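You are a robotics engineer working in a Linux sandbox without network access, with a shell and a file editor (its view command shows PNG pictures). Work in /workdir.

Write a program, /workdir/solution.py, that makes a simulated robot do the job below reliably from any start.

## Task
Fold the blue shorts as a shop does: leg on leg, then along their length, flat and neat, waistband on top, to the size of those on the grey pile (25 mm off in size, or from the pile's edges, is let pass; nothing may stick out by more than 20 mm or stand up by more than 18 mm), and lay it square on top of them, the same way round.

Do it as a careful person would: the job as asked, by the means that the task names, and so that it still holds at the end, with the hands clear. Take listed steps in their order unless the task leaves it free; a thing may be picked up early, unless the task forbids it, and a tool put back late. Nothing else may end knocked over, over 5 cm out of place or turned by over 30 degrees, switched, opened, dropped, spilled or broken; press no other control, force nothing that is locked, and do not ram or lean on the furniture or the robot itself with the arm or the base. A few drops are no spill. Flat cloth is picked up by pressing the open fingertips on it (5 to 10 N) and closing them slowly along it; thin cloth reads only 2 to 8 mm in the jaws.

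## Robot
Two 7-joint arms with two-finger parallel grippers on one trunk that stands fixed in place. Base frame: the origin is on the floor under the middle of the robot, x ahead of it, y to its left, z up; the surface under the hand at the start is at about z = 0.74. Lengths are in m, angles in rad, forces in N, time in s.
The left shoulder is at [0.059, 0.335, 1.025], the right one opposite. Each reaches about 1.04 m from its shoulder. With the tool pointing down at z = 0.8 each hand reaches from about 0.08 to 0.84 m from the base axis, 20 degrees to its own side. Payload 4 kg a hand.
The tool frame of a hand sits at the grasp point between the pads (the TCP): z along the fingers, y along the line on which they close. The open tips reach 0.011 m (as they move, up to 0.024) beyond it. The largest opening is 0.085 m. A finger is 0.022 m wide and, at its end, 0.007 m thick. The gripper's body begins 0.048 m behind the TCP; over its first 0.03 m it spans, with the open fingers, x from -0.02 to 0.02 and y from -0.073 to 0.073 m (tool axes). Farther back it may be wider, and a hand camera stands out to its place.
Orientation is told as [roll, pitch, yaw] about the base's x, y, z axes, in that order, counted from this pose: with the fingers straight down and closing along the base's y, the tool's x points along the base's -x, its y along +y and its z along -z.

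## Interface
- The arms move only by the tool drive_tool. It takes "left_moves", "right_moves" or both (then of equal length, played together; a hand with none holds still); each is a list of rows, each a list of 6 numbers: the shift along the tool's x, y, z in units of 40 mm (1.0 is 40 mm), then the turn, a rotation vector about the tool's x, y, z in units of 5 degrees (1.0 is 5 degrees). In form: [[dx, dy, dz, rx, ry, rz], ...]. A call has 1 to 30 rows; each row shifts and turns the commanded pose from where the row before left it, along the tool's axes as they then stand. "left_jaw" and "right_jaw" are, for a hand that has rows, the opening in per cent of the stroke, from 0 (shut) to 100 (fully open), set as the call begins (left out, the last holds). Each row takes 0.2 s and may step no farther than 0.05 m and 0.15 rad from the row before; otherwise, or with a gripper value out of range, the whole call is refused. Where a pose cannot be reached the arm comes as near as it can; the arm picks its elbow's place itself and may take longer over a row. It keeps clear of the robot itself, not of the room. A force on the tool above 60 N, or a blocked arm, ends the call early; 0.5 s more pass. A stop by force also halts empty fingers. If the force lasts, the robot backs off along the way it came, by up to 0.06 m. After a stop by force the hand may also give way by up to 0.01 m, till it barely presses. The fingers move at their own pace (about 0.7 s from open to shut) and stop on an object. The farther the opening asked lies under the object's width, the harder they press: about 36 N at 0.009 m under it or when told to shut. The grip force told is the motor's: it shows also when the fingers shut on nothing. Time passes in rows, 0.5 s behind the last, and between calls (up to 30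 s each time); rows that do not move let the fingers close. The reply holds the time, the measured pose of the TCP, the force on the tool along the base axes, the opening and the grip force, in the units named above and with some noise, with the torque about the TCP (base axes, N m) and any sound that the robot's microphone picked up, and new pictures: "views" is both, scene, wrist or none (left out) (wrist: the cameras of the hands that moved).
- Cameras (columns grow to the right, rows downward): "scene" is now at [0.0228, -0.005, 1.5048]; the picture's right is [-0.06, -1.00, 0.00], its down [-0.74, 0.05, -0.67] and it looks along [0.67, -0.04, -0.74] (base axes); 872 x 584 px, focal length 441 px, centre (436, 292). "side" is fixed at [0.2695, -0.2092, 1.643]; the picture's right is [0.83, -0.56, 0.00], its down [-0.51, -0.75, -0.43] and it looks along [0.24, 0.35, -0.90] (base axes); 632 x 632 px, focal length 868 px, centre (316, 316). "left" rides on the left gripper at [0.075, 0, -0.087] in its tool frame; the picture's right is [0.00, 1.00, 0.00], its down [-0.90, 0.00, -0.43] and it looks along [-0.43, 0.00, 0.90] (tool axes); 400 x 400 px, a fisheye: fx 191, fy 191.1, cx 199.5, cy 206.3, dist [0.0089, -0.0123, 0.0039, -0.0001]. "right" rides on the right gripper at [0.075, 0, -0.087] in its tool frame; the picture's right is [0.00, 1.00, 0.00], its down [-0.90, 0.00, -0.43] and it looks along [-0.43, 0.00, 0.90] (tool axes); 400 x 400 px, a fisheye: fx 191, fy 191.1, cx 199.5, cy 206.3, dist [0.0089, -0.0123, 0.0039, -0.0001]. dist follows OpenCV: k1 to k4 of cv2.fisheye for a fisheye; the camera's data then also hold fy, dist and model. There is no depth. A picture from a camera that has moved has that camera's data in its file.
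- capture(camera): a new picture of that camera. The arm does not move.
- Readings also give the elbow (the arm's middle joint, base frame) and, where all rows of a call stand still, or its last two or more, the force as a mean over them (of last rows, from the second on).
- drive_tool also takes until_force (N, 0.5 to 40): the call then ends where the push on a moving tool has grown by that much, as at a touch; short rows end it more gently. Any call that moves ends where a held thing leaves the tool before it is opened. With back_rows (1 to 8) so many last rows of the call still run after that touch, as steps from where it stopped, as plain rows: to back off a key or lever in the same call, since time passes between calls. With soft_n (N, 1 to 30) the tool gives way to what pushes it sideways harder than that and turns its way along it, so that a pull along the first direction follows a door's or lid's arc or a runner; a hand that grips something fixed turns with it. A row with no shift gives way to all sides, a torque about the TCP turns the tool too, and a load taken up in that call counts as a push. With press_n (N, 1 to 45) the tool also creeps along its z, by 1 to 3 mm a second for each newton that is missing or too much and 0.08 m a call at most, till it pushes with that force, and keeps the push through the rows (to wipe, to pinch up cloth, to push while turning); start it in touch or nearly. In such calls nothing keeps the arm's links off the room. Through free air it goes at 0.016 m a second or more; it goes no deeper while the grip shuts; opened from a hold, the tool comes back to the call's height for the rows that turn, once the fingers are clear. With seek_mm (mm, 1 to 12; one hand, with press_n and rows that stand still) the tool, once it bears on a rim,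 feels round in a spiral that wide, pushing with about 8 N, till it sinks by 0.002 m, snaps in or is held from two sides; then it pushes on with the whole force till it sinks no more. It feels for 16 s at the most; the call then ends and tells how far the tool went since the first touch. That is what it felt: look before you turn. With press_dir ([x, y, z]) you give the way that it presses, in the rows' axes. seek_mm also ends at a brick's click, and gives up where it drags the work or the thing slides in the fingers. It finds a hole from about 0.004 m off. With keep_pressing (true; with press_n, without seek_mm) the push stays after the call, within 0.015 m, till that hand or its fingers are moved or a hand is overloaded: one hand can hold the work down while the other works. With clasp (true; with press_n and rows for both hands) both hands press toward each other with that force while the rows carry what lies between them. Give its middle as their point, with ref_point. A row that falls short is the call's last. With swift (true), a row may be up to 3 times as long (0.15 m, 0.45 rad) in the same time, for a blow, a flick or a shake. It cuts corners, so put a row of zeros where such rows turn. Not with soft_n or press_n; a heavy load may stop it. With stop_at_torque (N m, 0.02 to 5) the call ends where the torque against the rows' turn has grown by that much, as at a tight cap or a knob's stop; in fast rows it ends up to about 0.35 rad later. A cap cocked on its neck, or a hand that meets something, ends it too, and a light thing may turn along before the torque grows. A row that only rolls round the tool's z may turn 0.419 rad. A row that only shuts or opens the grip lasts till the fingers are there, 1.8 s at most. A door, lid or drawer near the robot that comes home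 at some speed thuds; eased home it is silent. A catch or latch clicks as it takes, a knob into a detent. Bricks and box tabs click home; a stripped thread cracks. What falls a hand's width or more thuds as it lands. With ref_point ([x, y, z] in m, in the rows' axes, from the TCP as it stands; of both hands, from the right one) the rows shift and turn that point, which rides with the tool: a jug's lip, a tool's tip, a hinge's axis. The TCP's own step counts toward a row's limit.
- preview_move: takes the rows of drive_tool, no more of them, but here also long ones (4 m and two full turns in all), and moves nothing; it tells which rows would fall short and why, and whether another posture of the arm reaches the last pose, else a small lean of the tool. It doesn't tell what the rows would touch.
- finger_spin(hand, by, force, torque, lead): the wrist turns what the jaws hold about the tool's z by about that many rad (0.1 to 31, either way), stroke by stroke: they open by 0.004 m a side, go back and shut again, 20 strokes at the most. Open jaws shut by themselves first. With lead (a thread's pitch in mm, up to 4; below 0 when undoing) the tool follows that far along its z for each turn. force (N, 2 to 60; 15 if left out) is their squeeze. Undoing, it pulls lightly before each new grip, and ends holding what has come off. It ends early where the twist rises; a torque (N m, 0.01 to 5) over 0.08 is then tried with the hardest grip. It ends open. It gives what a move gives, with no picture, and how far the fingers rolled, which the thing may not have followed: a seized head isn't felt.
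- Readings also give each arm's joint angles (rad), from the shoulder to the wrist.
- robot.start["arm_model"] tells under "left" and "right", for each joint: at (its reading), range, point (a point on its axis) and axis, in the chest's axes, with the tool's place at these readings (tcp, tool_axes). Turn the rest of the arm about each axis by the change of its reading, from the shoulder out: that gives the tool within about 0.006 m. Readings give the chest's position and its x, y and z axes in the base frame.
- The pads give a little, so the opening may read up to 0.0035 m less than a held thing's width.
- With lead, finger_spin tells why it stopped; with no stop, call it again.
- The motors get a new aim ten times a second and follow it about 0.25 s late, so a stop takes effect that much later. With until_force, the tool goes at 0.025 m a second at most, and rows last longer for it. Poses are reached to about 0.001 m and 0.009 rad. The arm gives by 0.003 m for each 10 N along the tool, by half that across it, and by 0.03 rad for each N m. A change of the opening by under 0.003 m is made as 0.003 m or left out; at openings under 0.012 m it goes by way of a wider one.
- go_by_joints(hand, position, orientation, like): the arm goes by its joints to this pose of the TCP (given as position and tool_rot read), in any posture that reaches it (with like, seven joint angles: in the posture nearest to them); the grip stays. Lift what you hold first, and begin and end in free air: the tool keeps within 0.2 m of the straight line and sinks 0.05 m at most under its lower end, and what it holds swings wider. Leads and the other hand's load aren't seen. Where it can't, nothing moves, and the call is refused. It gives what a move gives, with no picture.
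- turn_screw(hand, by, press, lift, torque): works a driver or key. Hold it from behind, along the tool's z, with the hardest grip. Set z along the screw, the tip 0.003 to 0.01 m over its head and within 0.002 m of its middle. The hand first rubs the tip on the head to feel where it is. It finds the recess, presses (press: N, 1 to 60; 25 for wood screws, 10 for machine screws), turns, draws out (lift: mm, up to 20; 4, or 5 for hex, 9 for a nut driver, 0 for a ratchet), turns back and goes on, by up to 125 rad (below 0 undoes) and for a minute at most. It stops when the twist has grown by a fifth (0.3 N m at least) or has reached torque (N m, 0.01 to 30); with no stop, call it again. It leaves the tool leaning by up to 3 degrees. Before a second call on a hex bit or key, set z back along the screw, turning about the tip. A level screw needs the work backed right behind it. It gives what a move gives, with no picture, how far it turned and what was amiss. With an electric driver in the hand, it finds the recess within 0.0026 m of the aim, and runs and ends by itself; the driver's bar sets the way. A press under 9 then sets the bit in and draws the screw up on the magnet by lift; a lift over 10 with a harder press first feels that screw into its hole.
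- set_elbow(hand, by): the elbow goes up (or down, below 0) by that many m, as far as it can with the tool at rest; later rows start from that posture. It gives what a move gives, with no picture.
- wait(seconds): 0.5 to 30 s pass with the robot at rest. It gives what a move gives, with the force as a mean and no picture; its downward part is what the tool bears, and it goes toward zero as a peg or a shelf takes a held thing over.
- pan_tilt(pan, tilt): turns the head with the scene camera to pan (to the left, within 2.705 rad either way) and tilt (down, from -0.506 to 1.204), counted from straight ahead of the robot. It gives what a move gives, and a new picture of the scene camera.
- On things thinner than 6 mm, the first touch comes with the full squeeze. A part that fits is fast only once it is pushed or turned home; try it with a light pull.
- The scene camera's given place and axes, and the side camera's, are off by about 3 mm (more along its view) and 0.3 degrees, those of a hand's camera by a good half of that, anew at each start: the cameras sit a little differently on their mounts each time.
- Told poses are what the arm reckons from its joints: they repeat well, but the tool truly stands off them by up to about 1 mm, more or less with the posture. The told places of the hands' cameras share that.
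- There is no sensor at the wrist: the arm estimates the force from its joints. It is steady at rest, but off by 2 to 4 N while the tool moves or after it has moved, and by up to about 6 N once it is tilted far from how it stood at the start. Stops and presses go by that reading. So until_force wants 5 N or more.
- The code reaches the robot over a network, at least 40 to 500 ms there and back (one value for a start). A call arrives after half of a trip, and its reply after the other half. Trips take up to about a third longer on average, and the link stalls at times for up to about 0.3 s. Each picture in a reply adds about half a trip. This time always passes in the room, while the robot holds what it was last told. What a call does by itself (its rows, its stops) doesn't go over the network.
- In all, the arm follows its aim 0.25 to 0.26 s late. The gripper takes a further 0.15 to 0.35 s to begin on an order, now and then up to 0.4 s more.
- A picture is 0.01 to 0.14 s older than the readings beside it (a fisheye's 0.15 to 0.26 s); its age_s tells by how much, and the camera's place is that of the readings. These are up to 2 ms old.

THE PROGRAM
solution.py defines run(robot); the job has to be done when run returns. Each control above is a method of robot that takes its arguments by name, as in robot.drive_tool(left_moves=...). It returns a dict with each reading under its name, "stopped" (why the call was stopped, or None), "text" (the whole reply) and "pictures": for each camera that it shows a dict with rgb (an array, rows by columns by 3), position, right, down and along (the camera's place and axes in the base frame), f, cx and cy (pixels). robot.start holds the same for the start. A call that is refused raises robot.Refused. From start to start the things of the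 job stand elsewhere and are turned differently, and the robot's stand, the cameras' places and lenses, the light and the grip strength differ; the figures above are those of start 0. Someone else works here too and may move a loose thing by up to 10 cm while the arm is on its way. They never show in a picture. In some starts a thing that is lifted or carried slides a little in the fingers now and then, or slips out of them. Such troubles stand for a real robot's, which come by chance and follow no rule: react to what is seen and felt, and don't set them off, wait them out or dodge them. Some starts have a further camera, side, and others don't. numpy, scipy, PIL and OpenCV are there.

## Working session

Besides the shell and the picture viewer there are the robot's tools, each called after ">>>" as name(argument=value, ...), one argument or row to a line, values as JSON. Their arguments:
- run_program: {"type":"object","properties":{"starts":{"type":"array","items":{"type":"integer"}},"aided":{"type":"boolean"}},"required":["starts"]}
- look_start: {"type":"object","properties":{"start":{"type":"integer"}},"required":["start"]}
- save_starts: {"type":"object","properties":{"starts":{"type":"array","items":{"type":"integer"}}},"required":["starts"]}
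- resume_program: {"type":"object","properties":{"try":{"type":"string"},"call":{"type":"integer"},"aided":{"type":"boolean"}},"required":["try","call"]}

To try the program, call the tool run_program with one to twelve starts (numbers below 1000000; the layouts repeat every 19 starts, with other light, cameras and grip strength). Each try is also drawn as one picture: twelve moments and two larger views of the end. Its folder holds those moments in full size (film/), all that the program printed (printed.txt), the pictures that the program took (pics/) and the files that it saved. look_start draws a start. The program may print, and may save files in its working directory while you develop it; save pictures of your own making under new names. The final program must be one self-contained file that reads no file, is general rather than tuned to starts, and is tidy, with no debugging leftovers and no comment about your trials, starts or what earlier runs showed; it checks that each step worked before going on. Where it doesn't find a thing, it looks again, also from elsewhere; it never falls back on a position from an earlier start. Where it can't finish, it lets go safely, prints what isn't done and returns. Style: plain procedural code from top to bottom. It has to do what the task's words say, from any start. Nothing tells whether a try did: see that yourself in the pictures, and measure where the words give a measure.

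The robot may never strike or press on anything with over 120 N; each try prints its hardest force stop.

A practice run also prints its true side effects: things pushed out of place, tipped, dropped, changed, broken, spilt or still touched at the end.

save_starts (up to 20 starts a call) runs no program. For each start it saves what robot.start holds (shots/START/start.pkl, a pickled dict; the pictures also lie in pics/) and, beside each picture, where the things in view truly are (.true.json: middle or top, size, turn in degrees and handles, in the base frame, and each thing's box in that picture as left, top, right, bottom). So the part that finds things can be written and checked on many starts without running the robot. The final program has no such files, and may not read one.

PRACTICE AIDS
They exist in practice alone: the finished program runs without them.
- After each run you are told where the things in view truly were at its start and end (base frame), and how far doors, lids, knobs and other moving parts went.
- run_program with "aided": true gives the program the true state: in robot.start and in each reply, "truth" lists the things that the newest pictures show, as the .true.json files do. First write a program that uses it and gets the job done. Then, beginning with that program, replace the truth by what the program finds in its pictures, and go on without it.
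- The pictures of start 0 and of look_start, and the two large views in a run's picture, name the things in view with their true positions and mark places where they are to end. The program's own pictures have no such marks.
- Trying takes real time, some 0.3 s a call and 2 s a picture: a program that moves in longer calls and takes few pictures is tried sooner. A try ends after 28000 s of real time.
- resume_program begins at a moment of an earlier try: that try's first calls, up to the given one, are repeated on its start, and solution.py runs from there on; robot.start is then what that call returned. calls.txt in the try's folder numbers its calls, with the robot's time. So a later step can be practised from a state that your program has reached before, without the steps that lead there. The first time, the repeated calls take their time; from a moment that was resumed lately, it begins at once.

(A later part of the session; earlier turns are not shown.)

>>> run_program(
  starts=[77,80,81,84,87,91,79,86,89,93,82,85],
  aided=true,
)

```text
start 77: the program ran to its end; ended at 544 s after 237 calls; force stops 0; side effects: none; picture: runs/032_start77/film.png
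truly, at the start (base frame, m): blue shorts middle [0.49, -0.052, 0.769], its own corners (two of the hem, then the upper outer ends) [[0.419, 0.011, 0.748], [0.407, -0.106, 0.741], [0.564, -0.074, 0.742], [0.463, 0.043, 0.745]], the middle of its top edge [0.569, 0.032, 0.742], 20% lying open; folded grey shorts middle [0.601, -0.548, 0.764], turned -71.0 degrees; folded grey shorts middle [0.593, -0.55, 0.748], turned -73.0 degrees
truly, at the end (base frame, m): blue shorts middle [0.596, -0.532, 0.782], its own corners (two of the hem, then the upper outer ends) [[0.713, -0.661, 0.785], [0.722, -0.627, 0.774], [0.727, -0.547, 0.796], [0.738, -0.524, 0.795]], the middle of its top edge [0.685, -0.38, 0.792], 29% lying open; folded grey shorts middle [0.601, -0.548, 0.764], turned -71.0 degrees; folded grey shorts middle [0.593, -0.55, 0.748], turned -73.0 degrees
The shorts lie folded on the pile.

start 80: the program ran to its end; ended at 692 s after 281 calls; force stops 0; side effects: none; picture: runs/032_start80/film.png
truly, at the start (base frame, m): blue shorts middle [0.48, -0.085, 0.769], its own corners (two of the hem, then the upper outer ends) [[0.454, 0.006, 0.748], [0.381, -0.085, 0.741], [0.53, -0.144, 0.742], [0.509, 0.009, 0.745]], the middle of its top edge [0.592, -0.058, 0.742], 20% lying open; folded grey shorts middle [0.409, -0.483, 0.764], turned -91.0 degrees; folded grey shorts middle [0.401, -0.494, 0.748], turned -94.0 degrees
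truly, at the end (base frame, m): blue shorts middle [0.566, 0.091, 0.749], its own corners (two of the hem, then the upper outer ends) [[0.549, 0.436, 0.751], [0.476, -0.251, 0.754], [0.756, -0.07, 0.751], [0.707, 0.267, 0.76]], the middle of its top edge [0.735, 0.101, 0.742], 60% lying open; folded grey shorts middle [0.409, -0.483, 0.764], turned -91.0 degrees; folded grey shorts middle [0.401, -0.494, 0.748], turned -94.0 degrees
Not done, from the step 'spread' on: the shorts would not lie flat.

start 81: the program ran to its end; ended at 622 s after 283 calls; force stops 0; side effects: none; picture: runs/032_start81/film.png
truly, at the start (base frame, m): blue shorts middle [0.638, -0.229, 0.769], its own corners (two of the hem, then the upper outer ends) [[0.554, -0.184, 0.748], [0.57, -0.3, 0.741], [0.715, -0.233, 0.742], [0.59, -0.142, 0.745]], the middle of its top edge [0.696, -0.129, 0.742], 20% lying open; folded grey shorts middle [0.597, -0.554, 0.764], turned -82.0 degrees; folded grey shorts middle [0.593, -0.562, 0.748], turned -84.0 degrees
truly, at the end (base frame, m): blue shorts middle [0.586, -0.522, 0.783], its own corners (two of the hem, then the upper outer ends) [[0.674, -0.681, 0.786], [0.649, -0.629, 0.786], [0.72, -0.534, 0.798], [0.739, -0.534, 0.78]], the middle of its top edge [0.682, -0.37, 0.791], 29% lying open; folded grey shorts middle [0.593, -0.551, 0.764], turned -82.0 degrees; folded grey shorts middle [0.589, -0.553, 0.748], turned -83.0 degrees
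The shorts lie folded on the pile.

start 84: the program ran to its end; ended at 610 s after 239 calls; force stops 0; side effects: none; picture: runs/032_start84/film.png
truly, at the start (base frame, m): blue shorts middle [0.532, 0.148, 0.769], its own corners (two of the hem, then the upper outer ends) [[0.48, 0.227, 0.748], [0.437, 0.118, 0.741], [0.597, 0.107, 0.742], [0.531, 0.246, 0.745]], the middle of its top edge [0.63, 0.208, 0.742], 20% lying open; folded grey shorts middle [0.564, -0.405, 0.764], turned -100.0 degrees; folded grey shorts middle [0.559, -0.407, 0.748], turned -103.0 degrees
truly, at the end (base frame, m): blue shorts middle [0.544, 0.067, 0.756], its own corners (two of the hem, then the upper outer ends) [[0.466, -0.012, 0.788], [0.492, -0.008, 0.796], [0.716, 0.049, 0.773], [0.695, 0.067, 0.749]], the middle of its top edge [0.631, -0.077, 0.75], 24% lying open; folded grey shorts middle [0.564, -0.405, 0.764], turned -100.0 degrees; folded grey shorts middle [0.559, -0.407, 0.748], turned -103.0 degrees
Putting down early: stopped in row 2 (left hand): the arm was blocked; the commanded pose is now the measured one
Not done, from the step 'lay_on_pile' on: the shorts are not folded neatly.

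start 87: the program ran to its end; ended at 685 s after 360 calls; force stops 0; side effects: none; picture: runs/032_start87/film.png
truly, at the start (base frame, m): blue shorts middle [0.554, -0.176, 0.769], its own corners (two of the hem, then the upper outer ends) [[0.484, -0.112, 0.748], [0.47, -0.229, 0.741], [0.628, -0.199, 0.742], [0.529, -0.081, 0.745]], the middle of its top edge [0.634, -0.093, 0.742], 20% lying open; folded grey shorts middle [0.648, -0.611, 0.764], turned -98.0 degrees; folded grey shorts middle [0.642, -0.614, 0.748], turned -101.0 degrees
truly, at the end (base frame, m): blue shorts middle [0.965, 0.079, 0.757], its own corners (two of the hem, then the upper outer ends) [[1.085, -0.219, 0.745], [1.001, 0.418, 0.745], [0.932, 0.174, 0.741], [0.94, -0.125, 0.744]], the middle of its top edge [0.886, 0.05, 0.744], 34% lying open; folded grey shorts middle [0.647, -0.608, 0.764], turned -98.0 degrees; folded grey shorts middle [0.641, -0.603, 0.748], turned -99.0 degrees
Putting down early: stopped in row 1 (left hand): the arm was blocked; the commanded pose is now the measured one
Not done, from the step 'spread' on: the shorts would not lie flat.

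start 91: the program ran to its end; ended at 631 s after 256 calls; force stops 0; side effects: none; picture: runs/032_start91/film.png
truly, at the start (base frame, m): blue shorts middle [0.52, -0.005, 0.769], its own corners (two of the hem, then the upper outer ends) [[0.476, 0.079, 0.748], [0.423, -0.026, 0.741], [0.581, -0.052, 0.742], [0.529, 0.093, 0.745]], the middle of its top edge [0.624, 0.045, 0.742], 20% lying open; folded grey shorts middle [0.646, -0.5, 0.764], turned -66.0 degrees; folded grey shorts middle [0.635, -0.498, 0.748], turned -68.0 degrees
truly, at the end (base frame, m): blue shorts middle [0.668, -0.024, 0.754], its own corners (two of the hem, then the upper outer ends) [[0.85, -0.19, 0.759], [0.843, -0.183, 0.744], [0.555, -0.023, 0.742], [0.557, -0.06, 0.759]], the middle of its top edge [0.473, 0.087, 0.77], 35% lying open; folded grey shorts middle [0.646, -0.5, 0.764], turned -66.0 degrees; folded grey shorts middle [0.635, -0.498, 0.748], turned -68.0 degrees
Not done, from the step 'fold_length' on: the legs do not lie on each other.

start 79: the program ran to its end; ended at 501 s after 224 calls; force stops 0; side effects: none; picture: runs/032_start79/film.png
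truly, at the start (base frame, m): blue shorts middle [0.528, -0.225, 0.769], its own corners (two of the hem, then the upper outer ends) [[0.457, -0.162, 0.748], [0.444, -0.278, 0.741], [0.602, -0.248, 0.742], [0.502, -0.13, 0.745]], the middle of its top edge [0.608, -0.142, 0.742], 20% lying open; folded grey shorts middle [0.586, -0.747, 0.764], turned -105.0 degrees; folded grey shorts middle [0.584, -0.747, 0.748], turned -107.0 degrees
truly, at the end (base frame, m): blue shorts middle [0.575, -0.718, 0.782], its own corners (two of the hem, then the upper outer ends) [[0.578, -0.915, 0.78], [0.601, -0.883, 0.776], [0.687, -0.787, 0.798], [0.709, -0.807, 0.783]], the middle of its top edge [0.738, -0.638, 0.788], 32% lying open; folded grey shorts middle [0.575, -0.736, 0.764], turned -103.0 degrees; folded grey shorts middle [0.576, -0.735, 0.748], turned -104.0 degrees
The shorts lie folded on the pile.

start 86: the program ran to its end; ended at 709 s after 294 calls; force stops 0; side effects: none; picture: runs/032_start86/film.png
truly, at the start (base frame, m): blue shorts middle [0.677, -0.214, 0.769], its own corners (two of the hem, then the upper outer ends) [[0.609, -0.148, 0.748], [0.591, -0.264, 0.741], [0.75, -0.239, 0.742], [0.655, -0.118, 0.745]], the middle of its top edge [0.76, -0.134, 0.742], 20% lying open
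truly, at the end (base frame, m): blue shorts middle [0.728, 0.135, 0.746], its own corners (two of the hem, then the upper outer ends) [[0.936, 0.395, 0.748], [0.953, -0.128, 0.749], [0.513, -0.047, 0.756], [0.523, 0.282, 0.755]], the middle of its top edge [0.515, 0.129, 0.747], 86% lying open
Not done, from the step 'spread' on: the shorts would not lie flat.

start 89: the program ran to its end; ended at 688 s after 638 calls; force stops 0; side effects: none; picture: runs/032_start89/film.png
truly, at the start (base frame, m): blue shorts middle [0.589, 0.291, 0.769], its own corners (two of the hem, then the upper outer ends) [[0.551, 0.378, 0.748], [0.491, 0.278, 0.741], [0.646, 0.24, 0.742], [0.605, 0.389, 0.745]], the middle of its top edge [0.696, 0.334, 0.742], 20% lying open; folded grey shorts middle [0.643, -0.095, 0.764], turned -84.0 degrees; folded grey shorts middle [0.638, -0.106, 0.748], turned -87.0 degrees
truly, at the end (base frame, m): blue shorts middle [0.665, 0.426, 0.748], its own corners (two of the hem, then the upper outer ends) [[0.448, 0.702, 0.742], [0.422, 0.142, 0.757], [0.883, 0.252, 0.764], [0.88, 0.612, 0.748]], the middle of its top edge [0.884, 0.422, 0.742], 74% lying open
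Not done, from the step 'spread' on: the shorts would not lie flat.

start 93: the program ran to its end; ended at 686 s after 328 calls; force stops 0; side effects: none; picture: runs/032_start93/film.png
truly, at the start (base frame, m): blue shorts middle [0.494, 0.295, 0.769], its own corners (two of the hem, then the upper outer ends) [[0.444, 0.376, 0.748], [0.398, 0.268, 0.741], [0.558, 0.252, 0.742], [0.497, 0.394, 0.745]], the middle of its top edge [0.594, 0.351, 0.742], 20% lying open; folded grey shorts middle [0.475, -0.107, 0.764], turned -112.0 degrees; folded grey shorts middle [0.477, -0.103, 0.748], turned -115.0 degrees
truly, at the end (base frame, m): blue shorts middle [0.951, 0.359, 0.756], its own corners (two of the hem, then the upper outer ends) [[0.947, 0.701, 0.749], [0.939, 0.098, 0.742], [0.921, 0.16, 0.745], [0.902, 0.503, 0.761]], the middle of its top edge [0.887, 0.333, 0.746], 26% lying open
Putting down early: stopped in row 1 (left hand): the arm was blocked; the commanded pose is now the measured one
Putting down early: stopped in row 1 (left hand): the arm was blocked; the commanded pose is now the measured one
Putting down early: stopped in row 2 (left hand): the arm was blocked; the commanded pose is now the measured one
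Putting down early: stopped in row 1 (left hand): the arm was blocked; the commanded pose is now the measured one
Putting down early: stopped in row 1 (left hand): the arm was blocked; the commanded pose is now the measured one
Putting down early: stopped in row 1 (left hand): the arm was blocked; the commanded pose is now the measured one
Putting down early: stopped in row 1 (left hand): the arm was blocked; the commanded pose is now the measured one
Not done, from the step 'spread' on: the shorts would not lie flat.

start 82: the program ran to its end; ended at 627 s after 265 calls; force stops 0; side effects: none; picture: runs/032_start82/film.png
truly, at the start (base frame, m): blue shorts middle [0.411, -0.197, 0.769], its own corners (two of the hem, then the upper outer ends) [[0.36, -0.117, 0.748], [0.316, -0.226, 0.741], [0.476, -0.239, 0.742], [0.412, -0.098, 0.745]], the middle of its top edge [0.51, -0.139, 0.742], 20% lying open; folded grey shorts middle [0.504, -0.535, 0.764], turned -70.0 degrees; folded grey shorts middle [0.496, -0.536, 0.748], turned -73.0 degrees
truly, at the end (base frame, m): blue shorts middle [0.635, 0.075, 0.744], its own corners (two of the hem, then the upper outer ends) [[0.869, 0.36, 0.754], [0.84, -0.211, 0.758], [0.396, -0.102, 0.751], [0.411, 0.26, 0.757]], the middle of its top edge [0.409, 0.08, 0.746], 92% lying open; folded grey shorts middle [0.504, -0.535, 0.764], turned -70.0 degrees; folded grey shorts middle [0.496, -0.536, 0.748], turned -73.0 degrees
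Not done, from the step 'fold_legs' on: enough.

start 85: the program ran to its end; ended at 685 s after 373 calls; force stops 0; side effects: none; picture: runs/032_start85/film.png
truly, at the start (base frame, m): blue shorts middle [0.575, 0.184, 0.769], its own corners (two of the hem, then the upper outer ends) [[0.542, 0.274, 0.748], [0.476, 0.177, 0.741], [0.629, 0.13, 0.742], [0.597, 0.281, 0.745]], the middle of its top edge [0.684, 0.22, 0.742], 20% lying open; folded grey shorts middle [0.588, -0.185, 0.764], turned -79.0 degrees; folded grey shorts middle [0.585, -0.191, 0.748], turned -82.0 degrees
truly, at the end (base frame, m): blue shorts middle [0.685, 0.372, 0.747], its own corners (two of the hem, then the upper outer ends) [[0.478, 0.057, 0.758], [0.482, 0.663, 0.761], [0.853, 0.557, 0.754], [0.92, 0.224, 0.75]], the middle of its top edge [0.901, 0.394, 0.742], 73% lying open
Putting down early: stopped in row 1 (left hand): the arm was blocked; the commanded pose is now the measured one
Putting down early: stopped in row 1 (left hand): the arm was blocked; the commanded pose is now the measured one
Not done, from the step 'spread' on: the shorts would not lie flat.
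```

```bash
cd /workdir; cat dev/lg.sh; for s in 84 87 93 85 89; do echo "=== $s"; grep -E "STATE|LOST|FAULT|MISS|HALF|FOLDED|RESULT|END|PUSH|BACK|NO " runs/032_start$s/log.txt | cut -c1-200 | head -70; done
```

```text
#!/bin/bash
# lg.sh RUN_START: the log's tags with the truth before them
for d in "$@"; do echo "== $d"; f=$(ls -d /workdir/runs/${d/_/_start}* | head -1)/log.txt; [[ $d == *_* ]] && f=/workdir/runs/${d/_/_start}/log.txt
python3 - $f <<'PY'
import sys,re,os
T=None
for l in open(sys.argv[1]):
    l=l.rstrip().replace('np.float64','')
    l=re.sub(r'(\d\.\d{3})\d+',r'\1',l)
    if 'TRUTH' in l: T=l; continue
    if re.search(r'HALF|FOLDED|RESULT',l) and T: print('     T', re.sub(r'\] \[\[.*','',T.split('TRUTH')[1]).replace(', ',' ').replace('0.','.'))
    if re.search(os.environ.get('TAGS',r'\] V |STATE|tip|HALF|edge|FOLDED|GOAL|RESULT|LOST|END|notch|NO |!|force stop|slipped|Error'),l) and 'SETUP' not in l: print(l[:190])
    elif re.search(r'press_n=6.*(left_ja|right_j)=0 ',l): print('     grip', re.findall(r'\], (0\.0\d*), \[',l))
PY
done
=== 84
[6| 20.7|  38] STATE 0 0 0.049 [0.682, 0.125, 2.228] 0.41 0.448
[52|138.1|1346] LOST stopped in row 5 (right hand): the arm was blocked; the commanded pose is now the measured one
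[57|148.3|1413] STATE 0 0 0.139 [0.706, 0.069, 2.441] 0.546 0.404
[102|265.5|2438] LOST stopped in row 5 (left hand): the arm was blocked; the commanded pose is now the measured one
[107|276.9|2527] STATE 0 0 0.138 [0.777, 0.177, 3.279] 0.787 0.344
[118|306.1|2703] STATE 0 1 0.22 [0.408, 0.134, 0.049] 0.997 0.399
[128|331.2|2826] HALF [0.419, 0.122, 0.073] 0.98 0.111 [[-0.012, -0.299], [0.468, 0.002]]
[128|331.2|2826] LOST fold_length Spoiled('the side seam has flopped over')
[132|336.0|2833] STATE 0 1 0.111 [0.892, -0.052, 3.421] 0.498 0.419
[157|402.4|3305] LOST stopped in row 5 (right hand): the arm was blocked; the commanded pose is now the measured one
[162|411.1|3384] STATE 0 1 0.09 [0.857, 0.075, 0.016] 0.543 0.543
[182|465.9|3782] STATE 1 1 0.179 [0.806, 0.181, 3.236] 0.999 0.389
[193|496.8|3961] STATE 0 2 0.228 [0.406, 0.134, 0.056] 0.988 0.397
[203|520.5|4118] HALF [0.429, 0.12, 0.048] 0.967 0.114 [[-0.017, -0.307], [0.464, 0.001]]
[216|553.9|4446] FOLDED [0.826, -0.014, -0.023] 0.891 0.069 [0.27, 0.307]
[229|585.4|4773] FAULT
[229|585.4|4773] LOST lay_on_pile Lost('let go on purpose')
[236|602.8|4975] FOLDED [0.565, 0.06, -0.524] 0.539 0.058 [0.278, 0.245]
[236|602.8|4975] LOST lay_on_pile Spoiled('the shorts are not folded neatly')
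[239|609.6|4980] END
=== 87
[6| 19.6|  37] STATE 0 0 0.05 [0.432, -0.23, -0.339] 0.398 0.373
[51|122.8|1178] LOST stopped in row 5 (right hand): the arm was blocked; the commanded pose is now the measured one
[56|131.0|1233] STATE 0 0 0.102 [0.707, 0.213, 3.305] 0.559 0.604
[86|199.3|1762] STATE 1 0 0.174 [0.789, 0.111, 3.066] 0.988 0.376
[97|224.4|1944] STATE 0 1 0.223 [0.412, 0.092, -0.024] 0.992 0.336
[102|233.9|1980] MISS
[112|253.6|2147] HALF [0.418, 0.089, -0.058] 0.985 0.112 [[-0.006, -0.299], [0.465, 0.003]]
[125|282.7|2376] FOLDED [0.827, -0.083, -0.146] 0.914 0.069 [0.266, 0.304]
[126|284.7|2380] PUSH [0.654, -0.609, -0.146] [0.643, -0.475, 0.304]
[141|315.7|2634] FAULT
[141|315.7|2634] LOST lay_on_pile Lost('let go on purpose')
[147|328.8|2747] LOST lay_on_pile Spoiled('the shorts are not folded')
[157|349.1|2779] BACK [-0.001, 0.004] 0.009 0.388 0.048 [0.232, 0.361]
[159|351.8|2783] STATE 0 1 0.046 [0.728, -0.087, 2.963] 0.352 0.422
[204|446.9|3642] LOST stopped in row 5 (left hand): the arm was blocked; the commanded pose is now the measured one
[209|455.7|3692] STATE 0 1 0.117 [0.779, 0.102, 3.153] 0.708 0.336
[224|492.9|3933] LOST stopped in row 5 (right hand): the arm was blocked; the commanded pose is now the measured one
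[229|502.4|3984] STATE 0 1 0.117 [0.764, 0.146, 3.284] 0.672 0.438
[254|562.0|4537] LOST stopped in row 5 (left hand): the arm was blocked; the commanded pose is now the measured one
[259|570.8|4603] STATE 0 1 0.093 [0.679, 0.157, 2.918] 0.544 0.522
[274|606.7|4889] LOST stopped in row 5 (left hand): the arm was blocked; the commanded pose is now the measured one
[279|613.8|4955] STATE 0 1 0.084 [0.91, -0.032, 0.26] 0.489 0.533
[279|613.8|4955] NO PINCH POSE right [1.005, 0.394] -0.085
[279|613.8|4955] LOST out of reach
[283|617.3|4961] STATE 0 1 0.084 [0.91, -0.032, 0.26] 0.488 0.531
[283|617.3|4961] NO PINCH POSE right [1.004, 0.395] -0.08
[283|617.3|4961] LOST out of reach
[287|620.6|4966] STATE 0 1 0.084 [0.91, -0.032, 0.26] 0.487 0.538
[287|620.6|4966] NO PINCH POSE right [1.005, 0.394] -0.112
[287|620.6|4966] LOST out of reach
[291|623.9|4971] STATE 0 1 0.084 [0.91, -0.032, 0.259] 0.487 0.533
[291|623.9|4971] NO PINCH POSE right [1.005, 0.394] -0.121
[291|623.9|4971] LOST out of reach
[295|627.2|4975] STATE 0 1 0.084 [0.91, -0.032, 0.261] 0.49 0.536
[295|627.2|4975] NO PINCH POSE right [1.001, 0.388] 0.048
[295|627.2|4975] LOST out of reach
[299|630.5|4979] STATE 0 1 0.084 [0.91, -0.031, 0.259] 0.488 0.541
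[299|630.5|4979] NO PINCH POSE right [1.004, 0.395] -0.083
[299|630.5|4979] LOST out of reach
[303|634.0|4984] STATE 0 1 0.084 [0.91, -0.032, 0.261] 0.488 0.529
[303|634.0|4984] NO PINCH POSE right [1.003, 0.392] -0.056
[303|634.0|4984] LOST out of reach
[307|637.5|4990] STATE 0 1 0.084 [0.91, -0.032, 0.26] 0.487 0.537
[307|637.5|4990] NO PINCH POSE right [1.003, 0.392] -0.058
[307|637.5|4990] LOST out of reach
[311|640.8|4995] STATE 0 1 0.084 [0.91, -0.032, 0.26] 0.49 0.516
[311|640.8|4995] NO PINCH POSE right [1.004, 0.394] -0.096
[311|640.8|4995] LOST out of reach
[315|644.0|5000] STATE 0 1 0.084 [0.91, -0.032, 0.26] 0.489 0.53
[315|644.0|5000] NO PINCH POSE right [1.001, 0.389] 0.006
[315|644.0|5000] LOST out of reach
[319|647.4|5005] STATE 0 1 0.084 [0.91, -0.032, 0.26] 0.488 0.517
[319|647.4|5005] NO PINCH POSE right [1.003, 0.392] -0.053
[319|647.4|5005] LOST out of reach
[323|650.7|5010] STATE 0 1 0.084 [0.91, -0.032, 0.26] 0.488 0.543
[323|650.7|5010] NO PINCH POSE right [1.002, 0.39] -0.009
[323|650.7|5010] LOST out of reach
[327|654.0|5015] STATE 0 1 0.084 [0.91, -0.032, 0.26] 0.49 0.534
[327|654.0|5015] NO PINCH POSE right [1.004, 0.395] -0.085
[327|654.0|5015] LOST out of reach
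[331|657.4|5021] STATE 0 1 0.084 [0.91, -0.032, 0.26] 0.488 0.533
[331|657.4|5021] NO PINCH POSE right [1.004, 0.395] -0.083
[331|657.4|5021] LOST out of reach
[335|660.9|5026] STATE 0 1 0.084 [0.91, -0.032, 0.26] 0.488 0.535
[335|660.9|5026] NO PINCH POSE right [1.002, 0.39] 0.006
[335|660.9|5026] LOST out of reach
[339|664.4|5031] STATE 0 1 0.084 [0.91, -0.032, 0.261] 0.487 0.519
[339|664.4|5031] NO PINCH POSE right [1.003, 0.391] -0.032
[339|664.4|5031] LOST out of reach
[343|667.7|5036] STATE 0 1 0.084 [0.91, -0.032, 0.26] 0.489 0.529
=== 93
[6| 18.4|  34] STATE 0 0 0.049 [0.442, 0.41, -0.412] 0.362 0.464
[31| 77.5| 805] LOST stopped in row 8 (left hand): the arm was blocked; the commanded pose is now the measured one
[37| 87.2| 856] STATE 0 0 0.081 [0.873, 0.363, -0.142] 0.457 0.522
[52|122.8|1137] LOST stopped in row 8 (left hand): the arm was blocked; the commanded pose is now the measured one
[57|130.4|1176] STATE 0 0 0.07 [0.869, 0.289, 0.055] 0.45 0.539
[72|170.4|1487] LOST stopped in row 8 (right hand): the arm was blocked; the commanded pose is now the measured one
[77|178.2|1540] STATE 0 0 0.048 [0.892, 0.405, 0.47] 0.551 0.407
[92|218.2|1876] LOST stopped in row 8 (right hand): the arm was blocked; the commanded pose is now the measured one
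[98|231.4|1944] STATE 0 0 0.108 [0.457, 0.564, 0.278] 0.488 0.582
[113|268.1|2247] LOST stopped in row 8 (left hand): the arm was blocked; the commanded pose is now the measured one
[118|276.3|2290] STATE 0 0 0.088 [0.836, 0.486, 0.108] 0.46 0.534
[143|344.8|2835] LOST stopped in row 8 (left hand): the arm was blocked; the commanded pose is now the measured one
[149|354.6|2866] STATE 0 0 0.086 [0.879, 0.476, 0.073] 0.468 0.504
[174|414.7|3292] LOST stopped in row 8 (left hand): the arm was blocked; the commanded pose is now the measured one
[180|424.8|3354] STATE 0 0 0.075 [1.002, 0.57, 3.257] 0.463 0.484
[215|508.9|4066] LOST stopped in row 8 (left hand): the arm was blocked; the commanded pose is now the measured one
[222|527.0|4166] STATE 0 0 0.128 [0.725, 0.521, 3.22] 0.524 0.423
[257|602.3|4891] LOST stopped in row 8 (right hand): the arm was blocked; the commanded pose is now the measured one
[262|613.0|4950] STATE 0 0 0.162 [0.779, 0.375, 3.032] 0.942 0.44
[270|632.1|5068] LOST stopped in row 8 (left hand): the arm was blocked; the commanded pose is now the measured one
[275|641.9|5095] STATE 0 0 0.077 [0.898, 0.321, -0.138] 0.531 0.512
[275|641.9|5095] NO PINCH POSE right [0.969, 0.673] 0.175
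[275|641.9|5095] LOST out of reach
[279|645.0|5099] STATE 0 0 0.076 [0.898, 0.322, -0.138] 0.532 0.507
[279|645.0|5099] NO PINCH POSE right [0.969, 0.673] 0.168
[279|645.0|5099] LOST out of reach
[283|648.3|5103] STATE 0 0 0.076 [0.898, 0.322, -0.139] 0.532 0.506
[283|648.3|5103] NO PINCH POSE right [0.969, 0.673] 0.156
[283|648.3|5103] LOST out of reach
[287|651.5|5107] STATE 0 0 0.076 [0.898, 0.322, -0.138] 0.533 0.497
[287|651.5|5107] NO PINCH POSE right [0.969, 0.672] 0.166
[287|651.5|5107] LOST out of reach
[291|654.4|5111] STATE 0 0 0.076 [0.898, 0.322, -0.138] 0.533 0.499
[291|654.4|5111] NO PINCH POSE right [0.969, 0.673] 0.185
[291|654.4|5111] LOST out of reach
[295|657.5|5115] STATE 0 0 0.076 [0.898, 0.322, -0.138] 0.532 0.504
[295|657.5|5115] NO PINCH POSE right [0.969, 0.673] 0.168
[295|657.5|5115] LOST out of reach
[299|660.6|5119] STATE 0 0 0.076 [0.898, 0.322, -0.14] 0.533 0.513
[299|660.6|5119] NO PINCH POSE right [0.969, 0.673] 0.16
[299|660.6|5119] LOST out of reach
[303|663.5|5123] STATE 0 0 0.076 [0.898, 0.322, -0.138] 0.533 0.502
[303|663.5|5123] NO PINCH POSE right [0.969, 0.672] 0.184
[303|663.5|5123] LOST out of reach
[307|666.5|5127] STATE 0 0 0.076 [0.898, 0.322, -0.138] 0.534 0.51
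[307|666.5|5127] NO PINCH POSE right [0.969, 0.673] 0.159
[307|666.5|5127] LOST out of reach
[311|669.6|5131] STATE 0 0 0.076 [0.898, 0.322, -0.138] 0.532 0.495
[311|669.6|5131] NO PINCH POSE right [0.969, 0.672] 0.195
[311|669.6|5131] LOST out of reach
[315|672.6|5136] STATE 0 0 0.076 [0.898, 0.322, -0.138] 0.533 0.501
[315|672.6|5136] NO PINCH POSE right [0.969, 0.672] 0.162
[315|672.6|5136] LOST out of reach
[319|676.3|5140] STATE 0 0 0.076 [0.898, 0.322, -0.138] 0.532 0.511
[319|676.3|5140] NO PINCH POSE right [0.969, 0.672] 0.168
[319|676.3|5140] LOST out of reach
[323|679.4|5144] STATE 0 0 0.076 [0.898, 0.322, -0.138] 0.531 0.506
[323|679.4|5144] NO PINCH POSE right [0.969, 0.672] 0.178
[323|679.4|5144] LOST out of reach
[325|682.3|5146] LOST spread Hopeless('the shorts would not lie flat')
[328|686.1|5149] END
=== 85
[6| 19.8|  34] STATE 0 0 0.047 [0.536, 0.034, 0.544] 0.364 0.394
[29| 79.5| 775] LOST stopped in row 8 (right hand): the arm was blocked; the commanded pose is now the measured one
[35| 92.4| 849] STATE 0 0 0.11 [0.662, 0.391, 2.962] 0.5 0.475
[48|129.0|1140] LOST stopped in row 8 (right hand): the arm was blocked; the commanded pose is now the measured one
[53|136.2|1176] STATE 0 0 0.079 [0.851, 0.269, 0.025] 0.501 0.421
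[68|171.8|1446] LOST stopped in row 8 (right hand): the arm was blocked; the commanded pose is now the measured one
[73|181.0|1500] STATE 0 0 0.158 [0.824, 0.371, 3.173] 0.979 0.324
[78|195.7|1581] LOST stopped in row 15 (right hand): the held thing left the tool; the commanded pose is now the measured one
[84|208.9|1683] STATE 0 0 0.064 [0.838, 0.62, 3.274] 0.377 0.468
[107|267.6|2196] LOST stopped in row 8 (right hand): the arm was blocked; the commanded pose is now the measured one
[113|280.0|2236] STATE 0 0 0.077 [0.86, 0.275, -0.109] 0.543 0.53
[138|342.1|2722] LOST stopped in row 5 (left hand): the arm was blocked; the commanded pose is now the measured one
[144|355.2|2770] STATE 0 0 0.093 [0.68, 0.307, 3.188] 0.631 0.391
[167|415.6|3166] LOST stopped in row 8 (right hand): the arm was blocked; the commanded pose is now the measured one
[172|426.2|3229] STATE 0 0 0.13 [0.779, 0.385, 3.239] 0.499 0.521
[195|481.0|3666] LOST stopped in row 8 (right hand): the arm was blocked; the commanded pose is now the measured one
[200|491.0|3716] STATE 0 0 0.116 [0.466, 0.345, 0.071] 0.456 0.543
[214|531.9|4028] LOST stopped in row 8 (left hand): the arm was blocked; the commanded pose is now the measured one
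[220|546.2|4138] STATE 0 0 0.167 [0.889, 0.393, 3.286] 0.986 0.306
[220|546.2|4138] NO PINCH POSE right [0.92, 0.231] 0.93
[220|546.2|4138] LOST out of reach
[224|550.5|4144] STATE 0 0 0.167 [0.889, 0.393, 3.287] 0.986 0.303
[224|550.5|4144] NO PINCH POSE right [0.92, 0.231] 0.931
[224|550.5|4144] LOST out of reach
[228|554.0|4149] STATE 0 0 0.167 [0.889, 0.393, 3.288] 0.986 0.303
[228|554.0|4149] NO PINCH POSE right [0.919, 0.23] 0.931
[228|554.0|4149] LOST out of reach
[232|557.6|4155] STATE 0 0 0.167 [0.889, 0.393, 3.287] 0.987 0.31
[232|557.6|4155] NO PINCH POSE right [0.919, 0.231] 0.93
[232|557.6|4155] LOST out of reach
[236|561.3|4161] STATE 0 0 0.167 [0.889, 0.393, 3.287] 0.985 0.304
[236|561.3|4161] NO PINCH POSE right [0.92, 0.231] 0.931
[236|561.3|4161] LOST out of reach
[240|565.0|4167] STATE 0 0 0.167 [0.889, 0.393, 3.287] 0.986 0.304
[240|565.0|4167] NO PINCH POSE right [0.92, 0.231] 0.93
[240|565.0|4167] LOST out of reach
[244|568.5|4173] STATE 0 0 0.167 [0.889, 0.393, 3.287] 0.987 0.314
[244|568.5|4173] NO PINCH POSE right [0.918, 0.229] 0.93
[244|568.5|4173] LOST out of reach
[248|572.0|4179] STATE 0 0 0.167 [0.889, 0.393, 3.286] 0.986 0.306
[248|572.0|4179] NO PINCH POSE right [0.919, 0.23] 0.93
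[248|572.0|4179] LOST out of reach
[252|575.5|4184] STATE 0 0 0.167 [0.889, 0.393, 3.287] 0.986 0.303
[252|575.5|4184] NO PINCH POSE right [0.92, 0.231] 0.93
[252|575.5|4184] LOST out of reach
[256|579.0|4190] STATE 0 0 0.167 [0.889, 0.393, 3.285] 0.986 0.306
[256|579.0|4190] NO PINCH POSE right [0.92, 0.231] 0.929
[256|579.0|4190] LOST out of reach
[260|582.4|4195] STATE 0 0 0.167 [0.889, 0.393, 3.287] 0.987 0.309
[260|582.4|4195] NO PINCH POSE right [0.918, 0.229] 0.931
[260|582.4|4195] LOST out of reach
[264|585.9|4201] STATE 0 0 0.167 [0.889, 0.393, 3.286] 0.986 0.309
[264|585.9|4201] NO PINCH POSE right [0.919, 0.231] 0.93
[264|585.9|4201] LOST out of reach
[268|589.5|4206] STATE 0 0 0.167 [0.889, 0.393, 3.287] 0.986 0.308
[268|589.5|4206] NO PINCH POSE right [0.919, 0.231] 0.931
[268|589.5|4206] LOST out of reach
[272|593.0|4211] STATE 0 0 0.167 [0.889, 0.393, 3.287] 0.986 0.308
[272|593.0|4211] NO PINCH POSE right [0.919, 0.231] 0.931
[272|593.0|4211] LOST out of reach
[276|597.2|4217] STATE 0 0 0.167 [0.889, 0.393, 3.286] 0.986 0.304
[276|597.2|4217] NO PINCH POSE right [0.92, 0.231] 0.93
[276|597.2|4217] LOST out of reach
[280|600.9|4222] STATE 0 0 0.167 [0.889, 0.393, 3.286] 0.986 0.307
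[280|600.9|4222] NO PINCH POSE right [0.919, 0.23] 0.93
[280|600.9|4222] LOST out of reach
[284|604.6|4228] STATE 0 0 0.167 [0.889, 0.393, 3.287] 0.987 0.302
[284|604.6|4228] NO PINCH POSE right [0.919, 0.229] 0.931
[284|604.6|4228] LOST out of reach
[288|608.8|4233] STATE 0 0 0.167 [0.889, 0.393, 3.287] 0.985 0.305
=== 89
[6| 19.3|  33] STATE 0 0 0.05 [0.56, 0.14, 0.602] 0.376 0.395
[31| 84.2| 772] LOST stopped in row 8 (right hand): the arm was blocked; the commanded pose is now the measured one
[37| 96.7| 826] STATE 0 0 0.179 [0.892, 0.433, 3.164] 0.967 0.396
[37| 96.7| 826] NO PINCH POSE right [0.902, 0.268] 0.808
[37| 96.7| 826] LOST out of reach
[41|100.6| 832] STATE 0 0 0.179 [0.892, 0.432, 3.164] 0.968 0.402
[41|100.6| 832] NO PINCH POSE right [0.901, 0.268] 0.808
[41|100.6| 832] LOST out of reach
[45|104.5| 838] STATE 0 0 0.179 [0.892, 0.432, 3.164] 0.967 0.395
[45|104.5| 838] NO PINCH POSE right [0.902, 0.268] 0.808
[45|104.5| 838] LOST out of reach
[49|108.3| 843] STATE 0 0 0.179 [0.892, 0.432, 3.164] 0.968 0.403
[49|108.3| 843] NO PINCH POSE right [0.901, 0.268] 0.808
[49|108.3| 843] LOST out of reach
[53|112.2| 848] STATE 0 0 0.179 [0.892, 0.433, 3.164] 0.969 0.394
[53|112.2| 848] NO PINCH POSE right [0.902, 0.268] 0.808
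[53|112.2| 848] LOST out of reach
[57|116.0| 854] STATE 0 0 0.179 [0.892, 0.432, 3.164] 0.967 0.395
[57|116.0| 854] NO PINCH POSE right [0.902, 0.268] 0.808
[57|116.0| 854] LOST out of reach
[61|120.1| 859] STATE 0 0 0.179 [0.893, 0.432, 3.164] 0.968 0.394
[61|120.1| 859] NO PINCH POSE right [0.902, 0.268] 0.808
[61|120.1| 859] LOST out of reach
[65|124.0| 864] STATE 0 0 0.179 [0.892, 0.432, 3.164] 0.967 0.394
[65|124.0| 865] NO PINCH POSE right [0.902, 0.268] 0.808
[65|124.0| 865] LOST out of reach
[69|127.9| 870] STATE 0 0 0.179 [0.892, 0.432, 3.164] 0.967 0.404
[69|127.9| 870] NO PINCH POSE right [0.901, 0.268] 0.808
[69|127.9| 870] LOST out of reach
[73|131.8| 875] STATE 0 0 0.179 [0.892, 0.432, 3.164] 0.968 0.395
[73|131.8| 875] NO PINCH POSE right [0.902, 0.268] 0.808
[73|131.8| 875] LOST out of reach
[77|135.7| 881] STATE 0 0 0.179 [0.892, 0.433, 3.164] 0.968 0.39
[77|135.7| 881] NO PINCH POSE right [0.902, 0.267] 0.808
[77|135.7| 881] LOST out of reach
[81|139.5| 887] STATE 0 0 0.179 [0.892, 0.432, 3.164] 0.968 0.395
[81|139.5| 887] NO PINCH POSE right [0.903, 0.269] 0.808
[81|139.5| 887] LOST out of reach
[85|143.4| 892] STATE 0 0 0.179 [0.893, 0.432, 3.162] 0.967 0.392
[85|143.4| 892] NO PINCH POSE right [0.902, 0.267] 0.806
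[85|143.4| 892] LOST out of reach
[89|147.3| 897] STATE 0 0 0.179 [0.892, 0.432, 3.164] 0.968 0.393
[89|147.3| 897] NO PINCH POSE right [0.903, 0.268] 0.808
[89|147.3| 897] LOST out of reach
[93|151.1| 903] STATE 0 0 0.179 [0.893, 0.432, 3.164] 0.967 0.394
[93|151.1| 903] NO PINCH POSE right [0.903, 0.269] 0.808
[93|151.1| 903] LOST out of reach
[97|155.0| 908] STATE 0 0 0.179 [0.892, 0.432, 3.164] 0.967 0.393
[97|155.0| 908] NO PINCH POSE right [0.903, 0.269] 0.808
[97|155.0| 908] LOST out of reach
[101|159.0| 914] STATE 0 0 0.179 [0.893, 0.432, 3.163] 0.968 0.394
[101|159.0| 914] NO PINCH POSE right [0.902, 0.268] 0.807
[101|159.0| 914] LOST out of reach
[105|162.9| 919] STATE 0 0 0.179 [0.892, 0.432, 3.164] 0.967 0.394
[105|162.9| 919] NO PINCH POSE right [0.903, 0.268] 0.808
[105|162.9| 919] LOST out of reach
[109|166.7| 924] STATE 0 0 0.179 [0.893, 0.432, 3.163] 0.969 0.395
[109|166.7| 924] NO PINCH POSE right [0.902, 0.268] 0.807
[109|166.7| 924] LOST out of reach
[113|170.6| 930] STATE 0 0 0.179 [0.892, 0.433, 3.164] 0.967 0.392
[113|170.6| 930] NO PINCH POSE right [0.902, 0.267] 0.808
[113|170.6| 930] LOST out of reach
[117|174.4| 936] STATE 0 0 0.179 [0.892, 0.432, 3.164] 0.967 0.393
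[117|174.4| 936] NO PINCH POSE right [0.903, 0.268] 0.808
[117|174.4| 936] LOST out of reach
[121|178.4| 941] STATE 0 0 0.179 [0.892, 0.433, 3.165] 0.968 0.403
[121|178.4| 941] NO PINCH POSE right [0.901, 0.268] 0.809
[121|178.4| 941] LOST out of reach
[125|182.4| 947] STATE 0 0 0.179 [0.893, 0.432, 3.163] 0.968 0.404
[125|182.4| 947] NO PINCH POSE right [0.901, 0.268] 0.806
```

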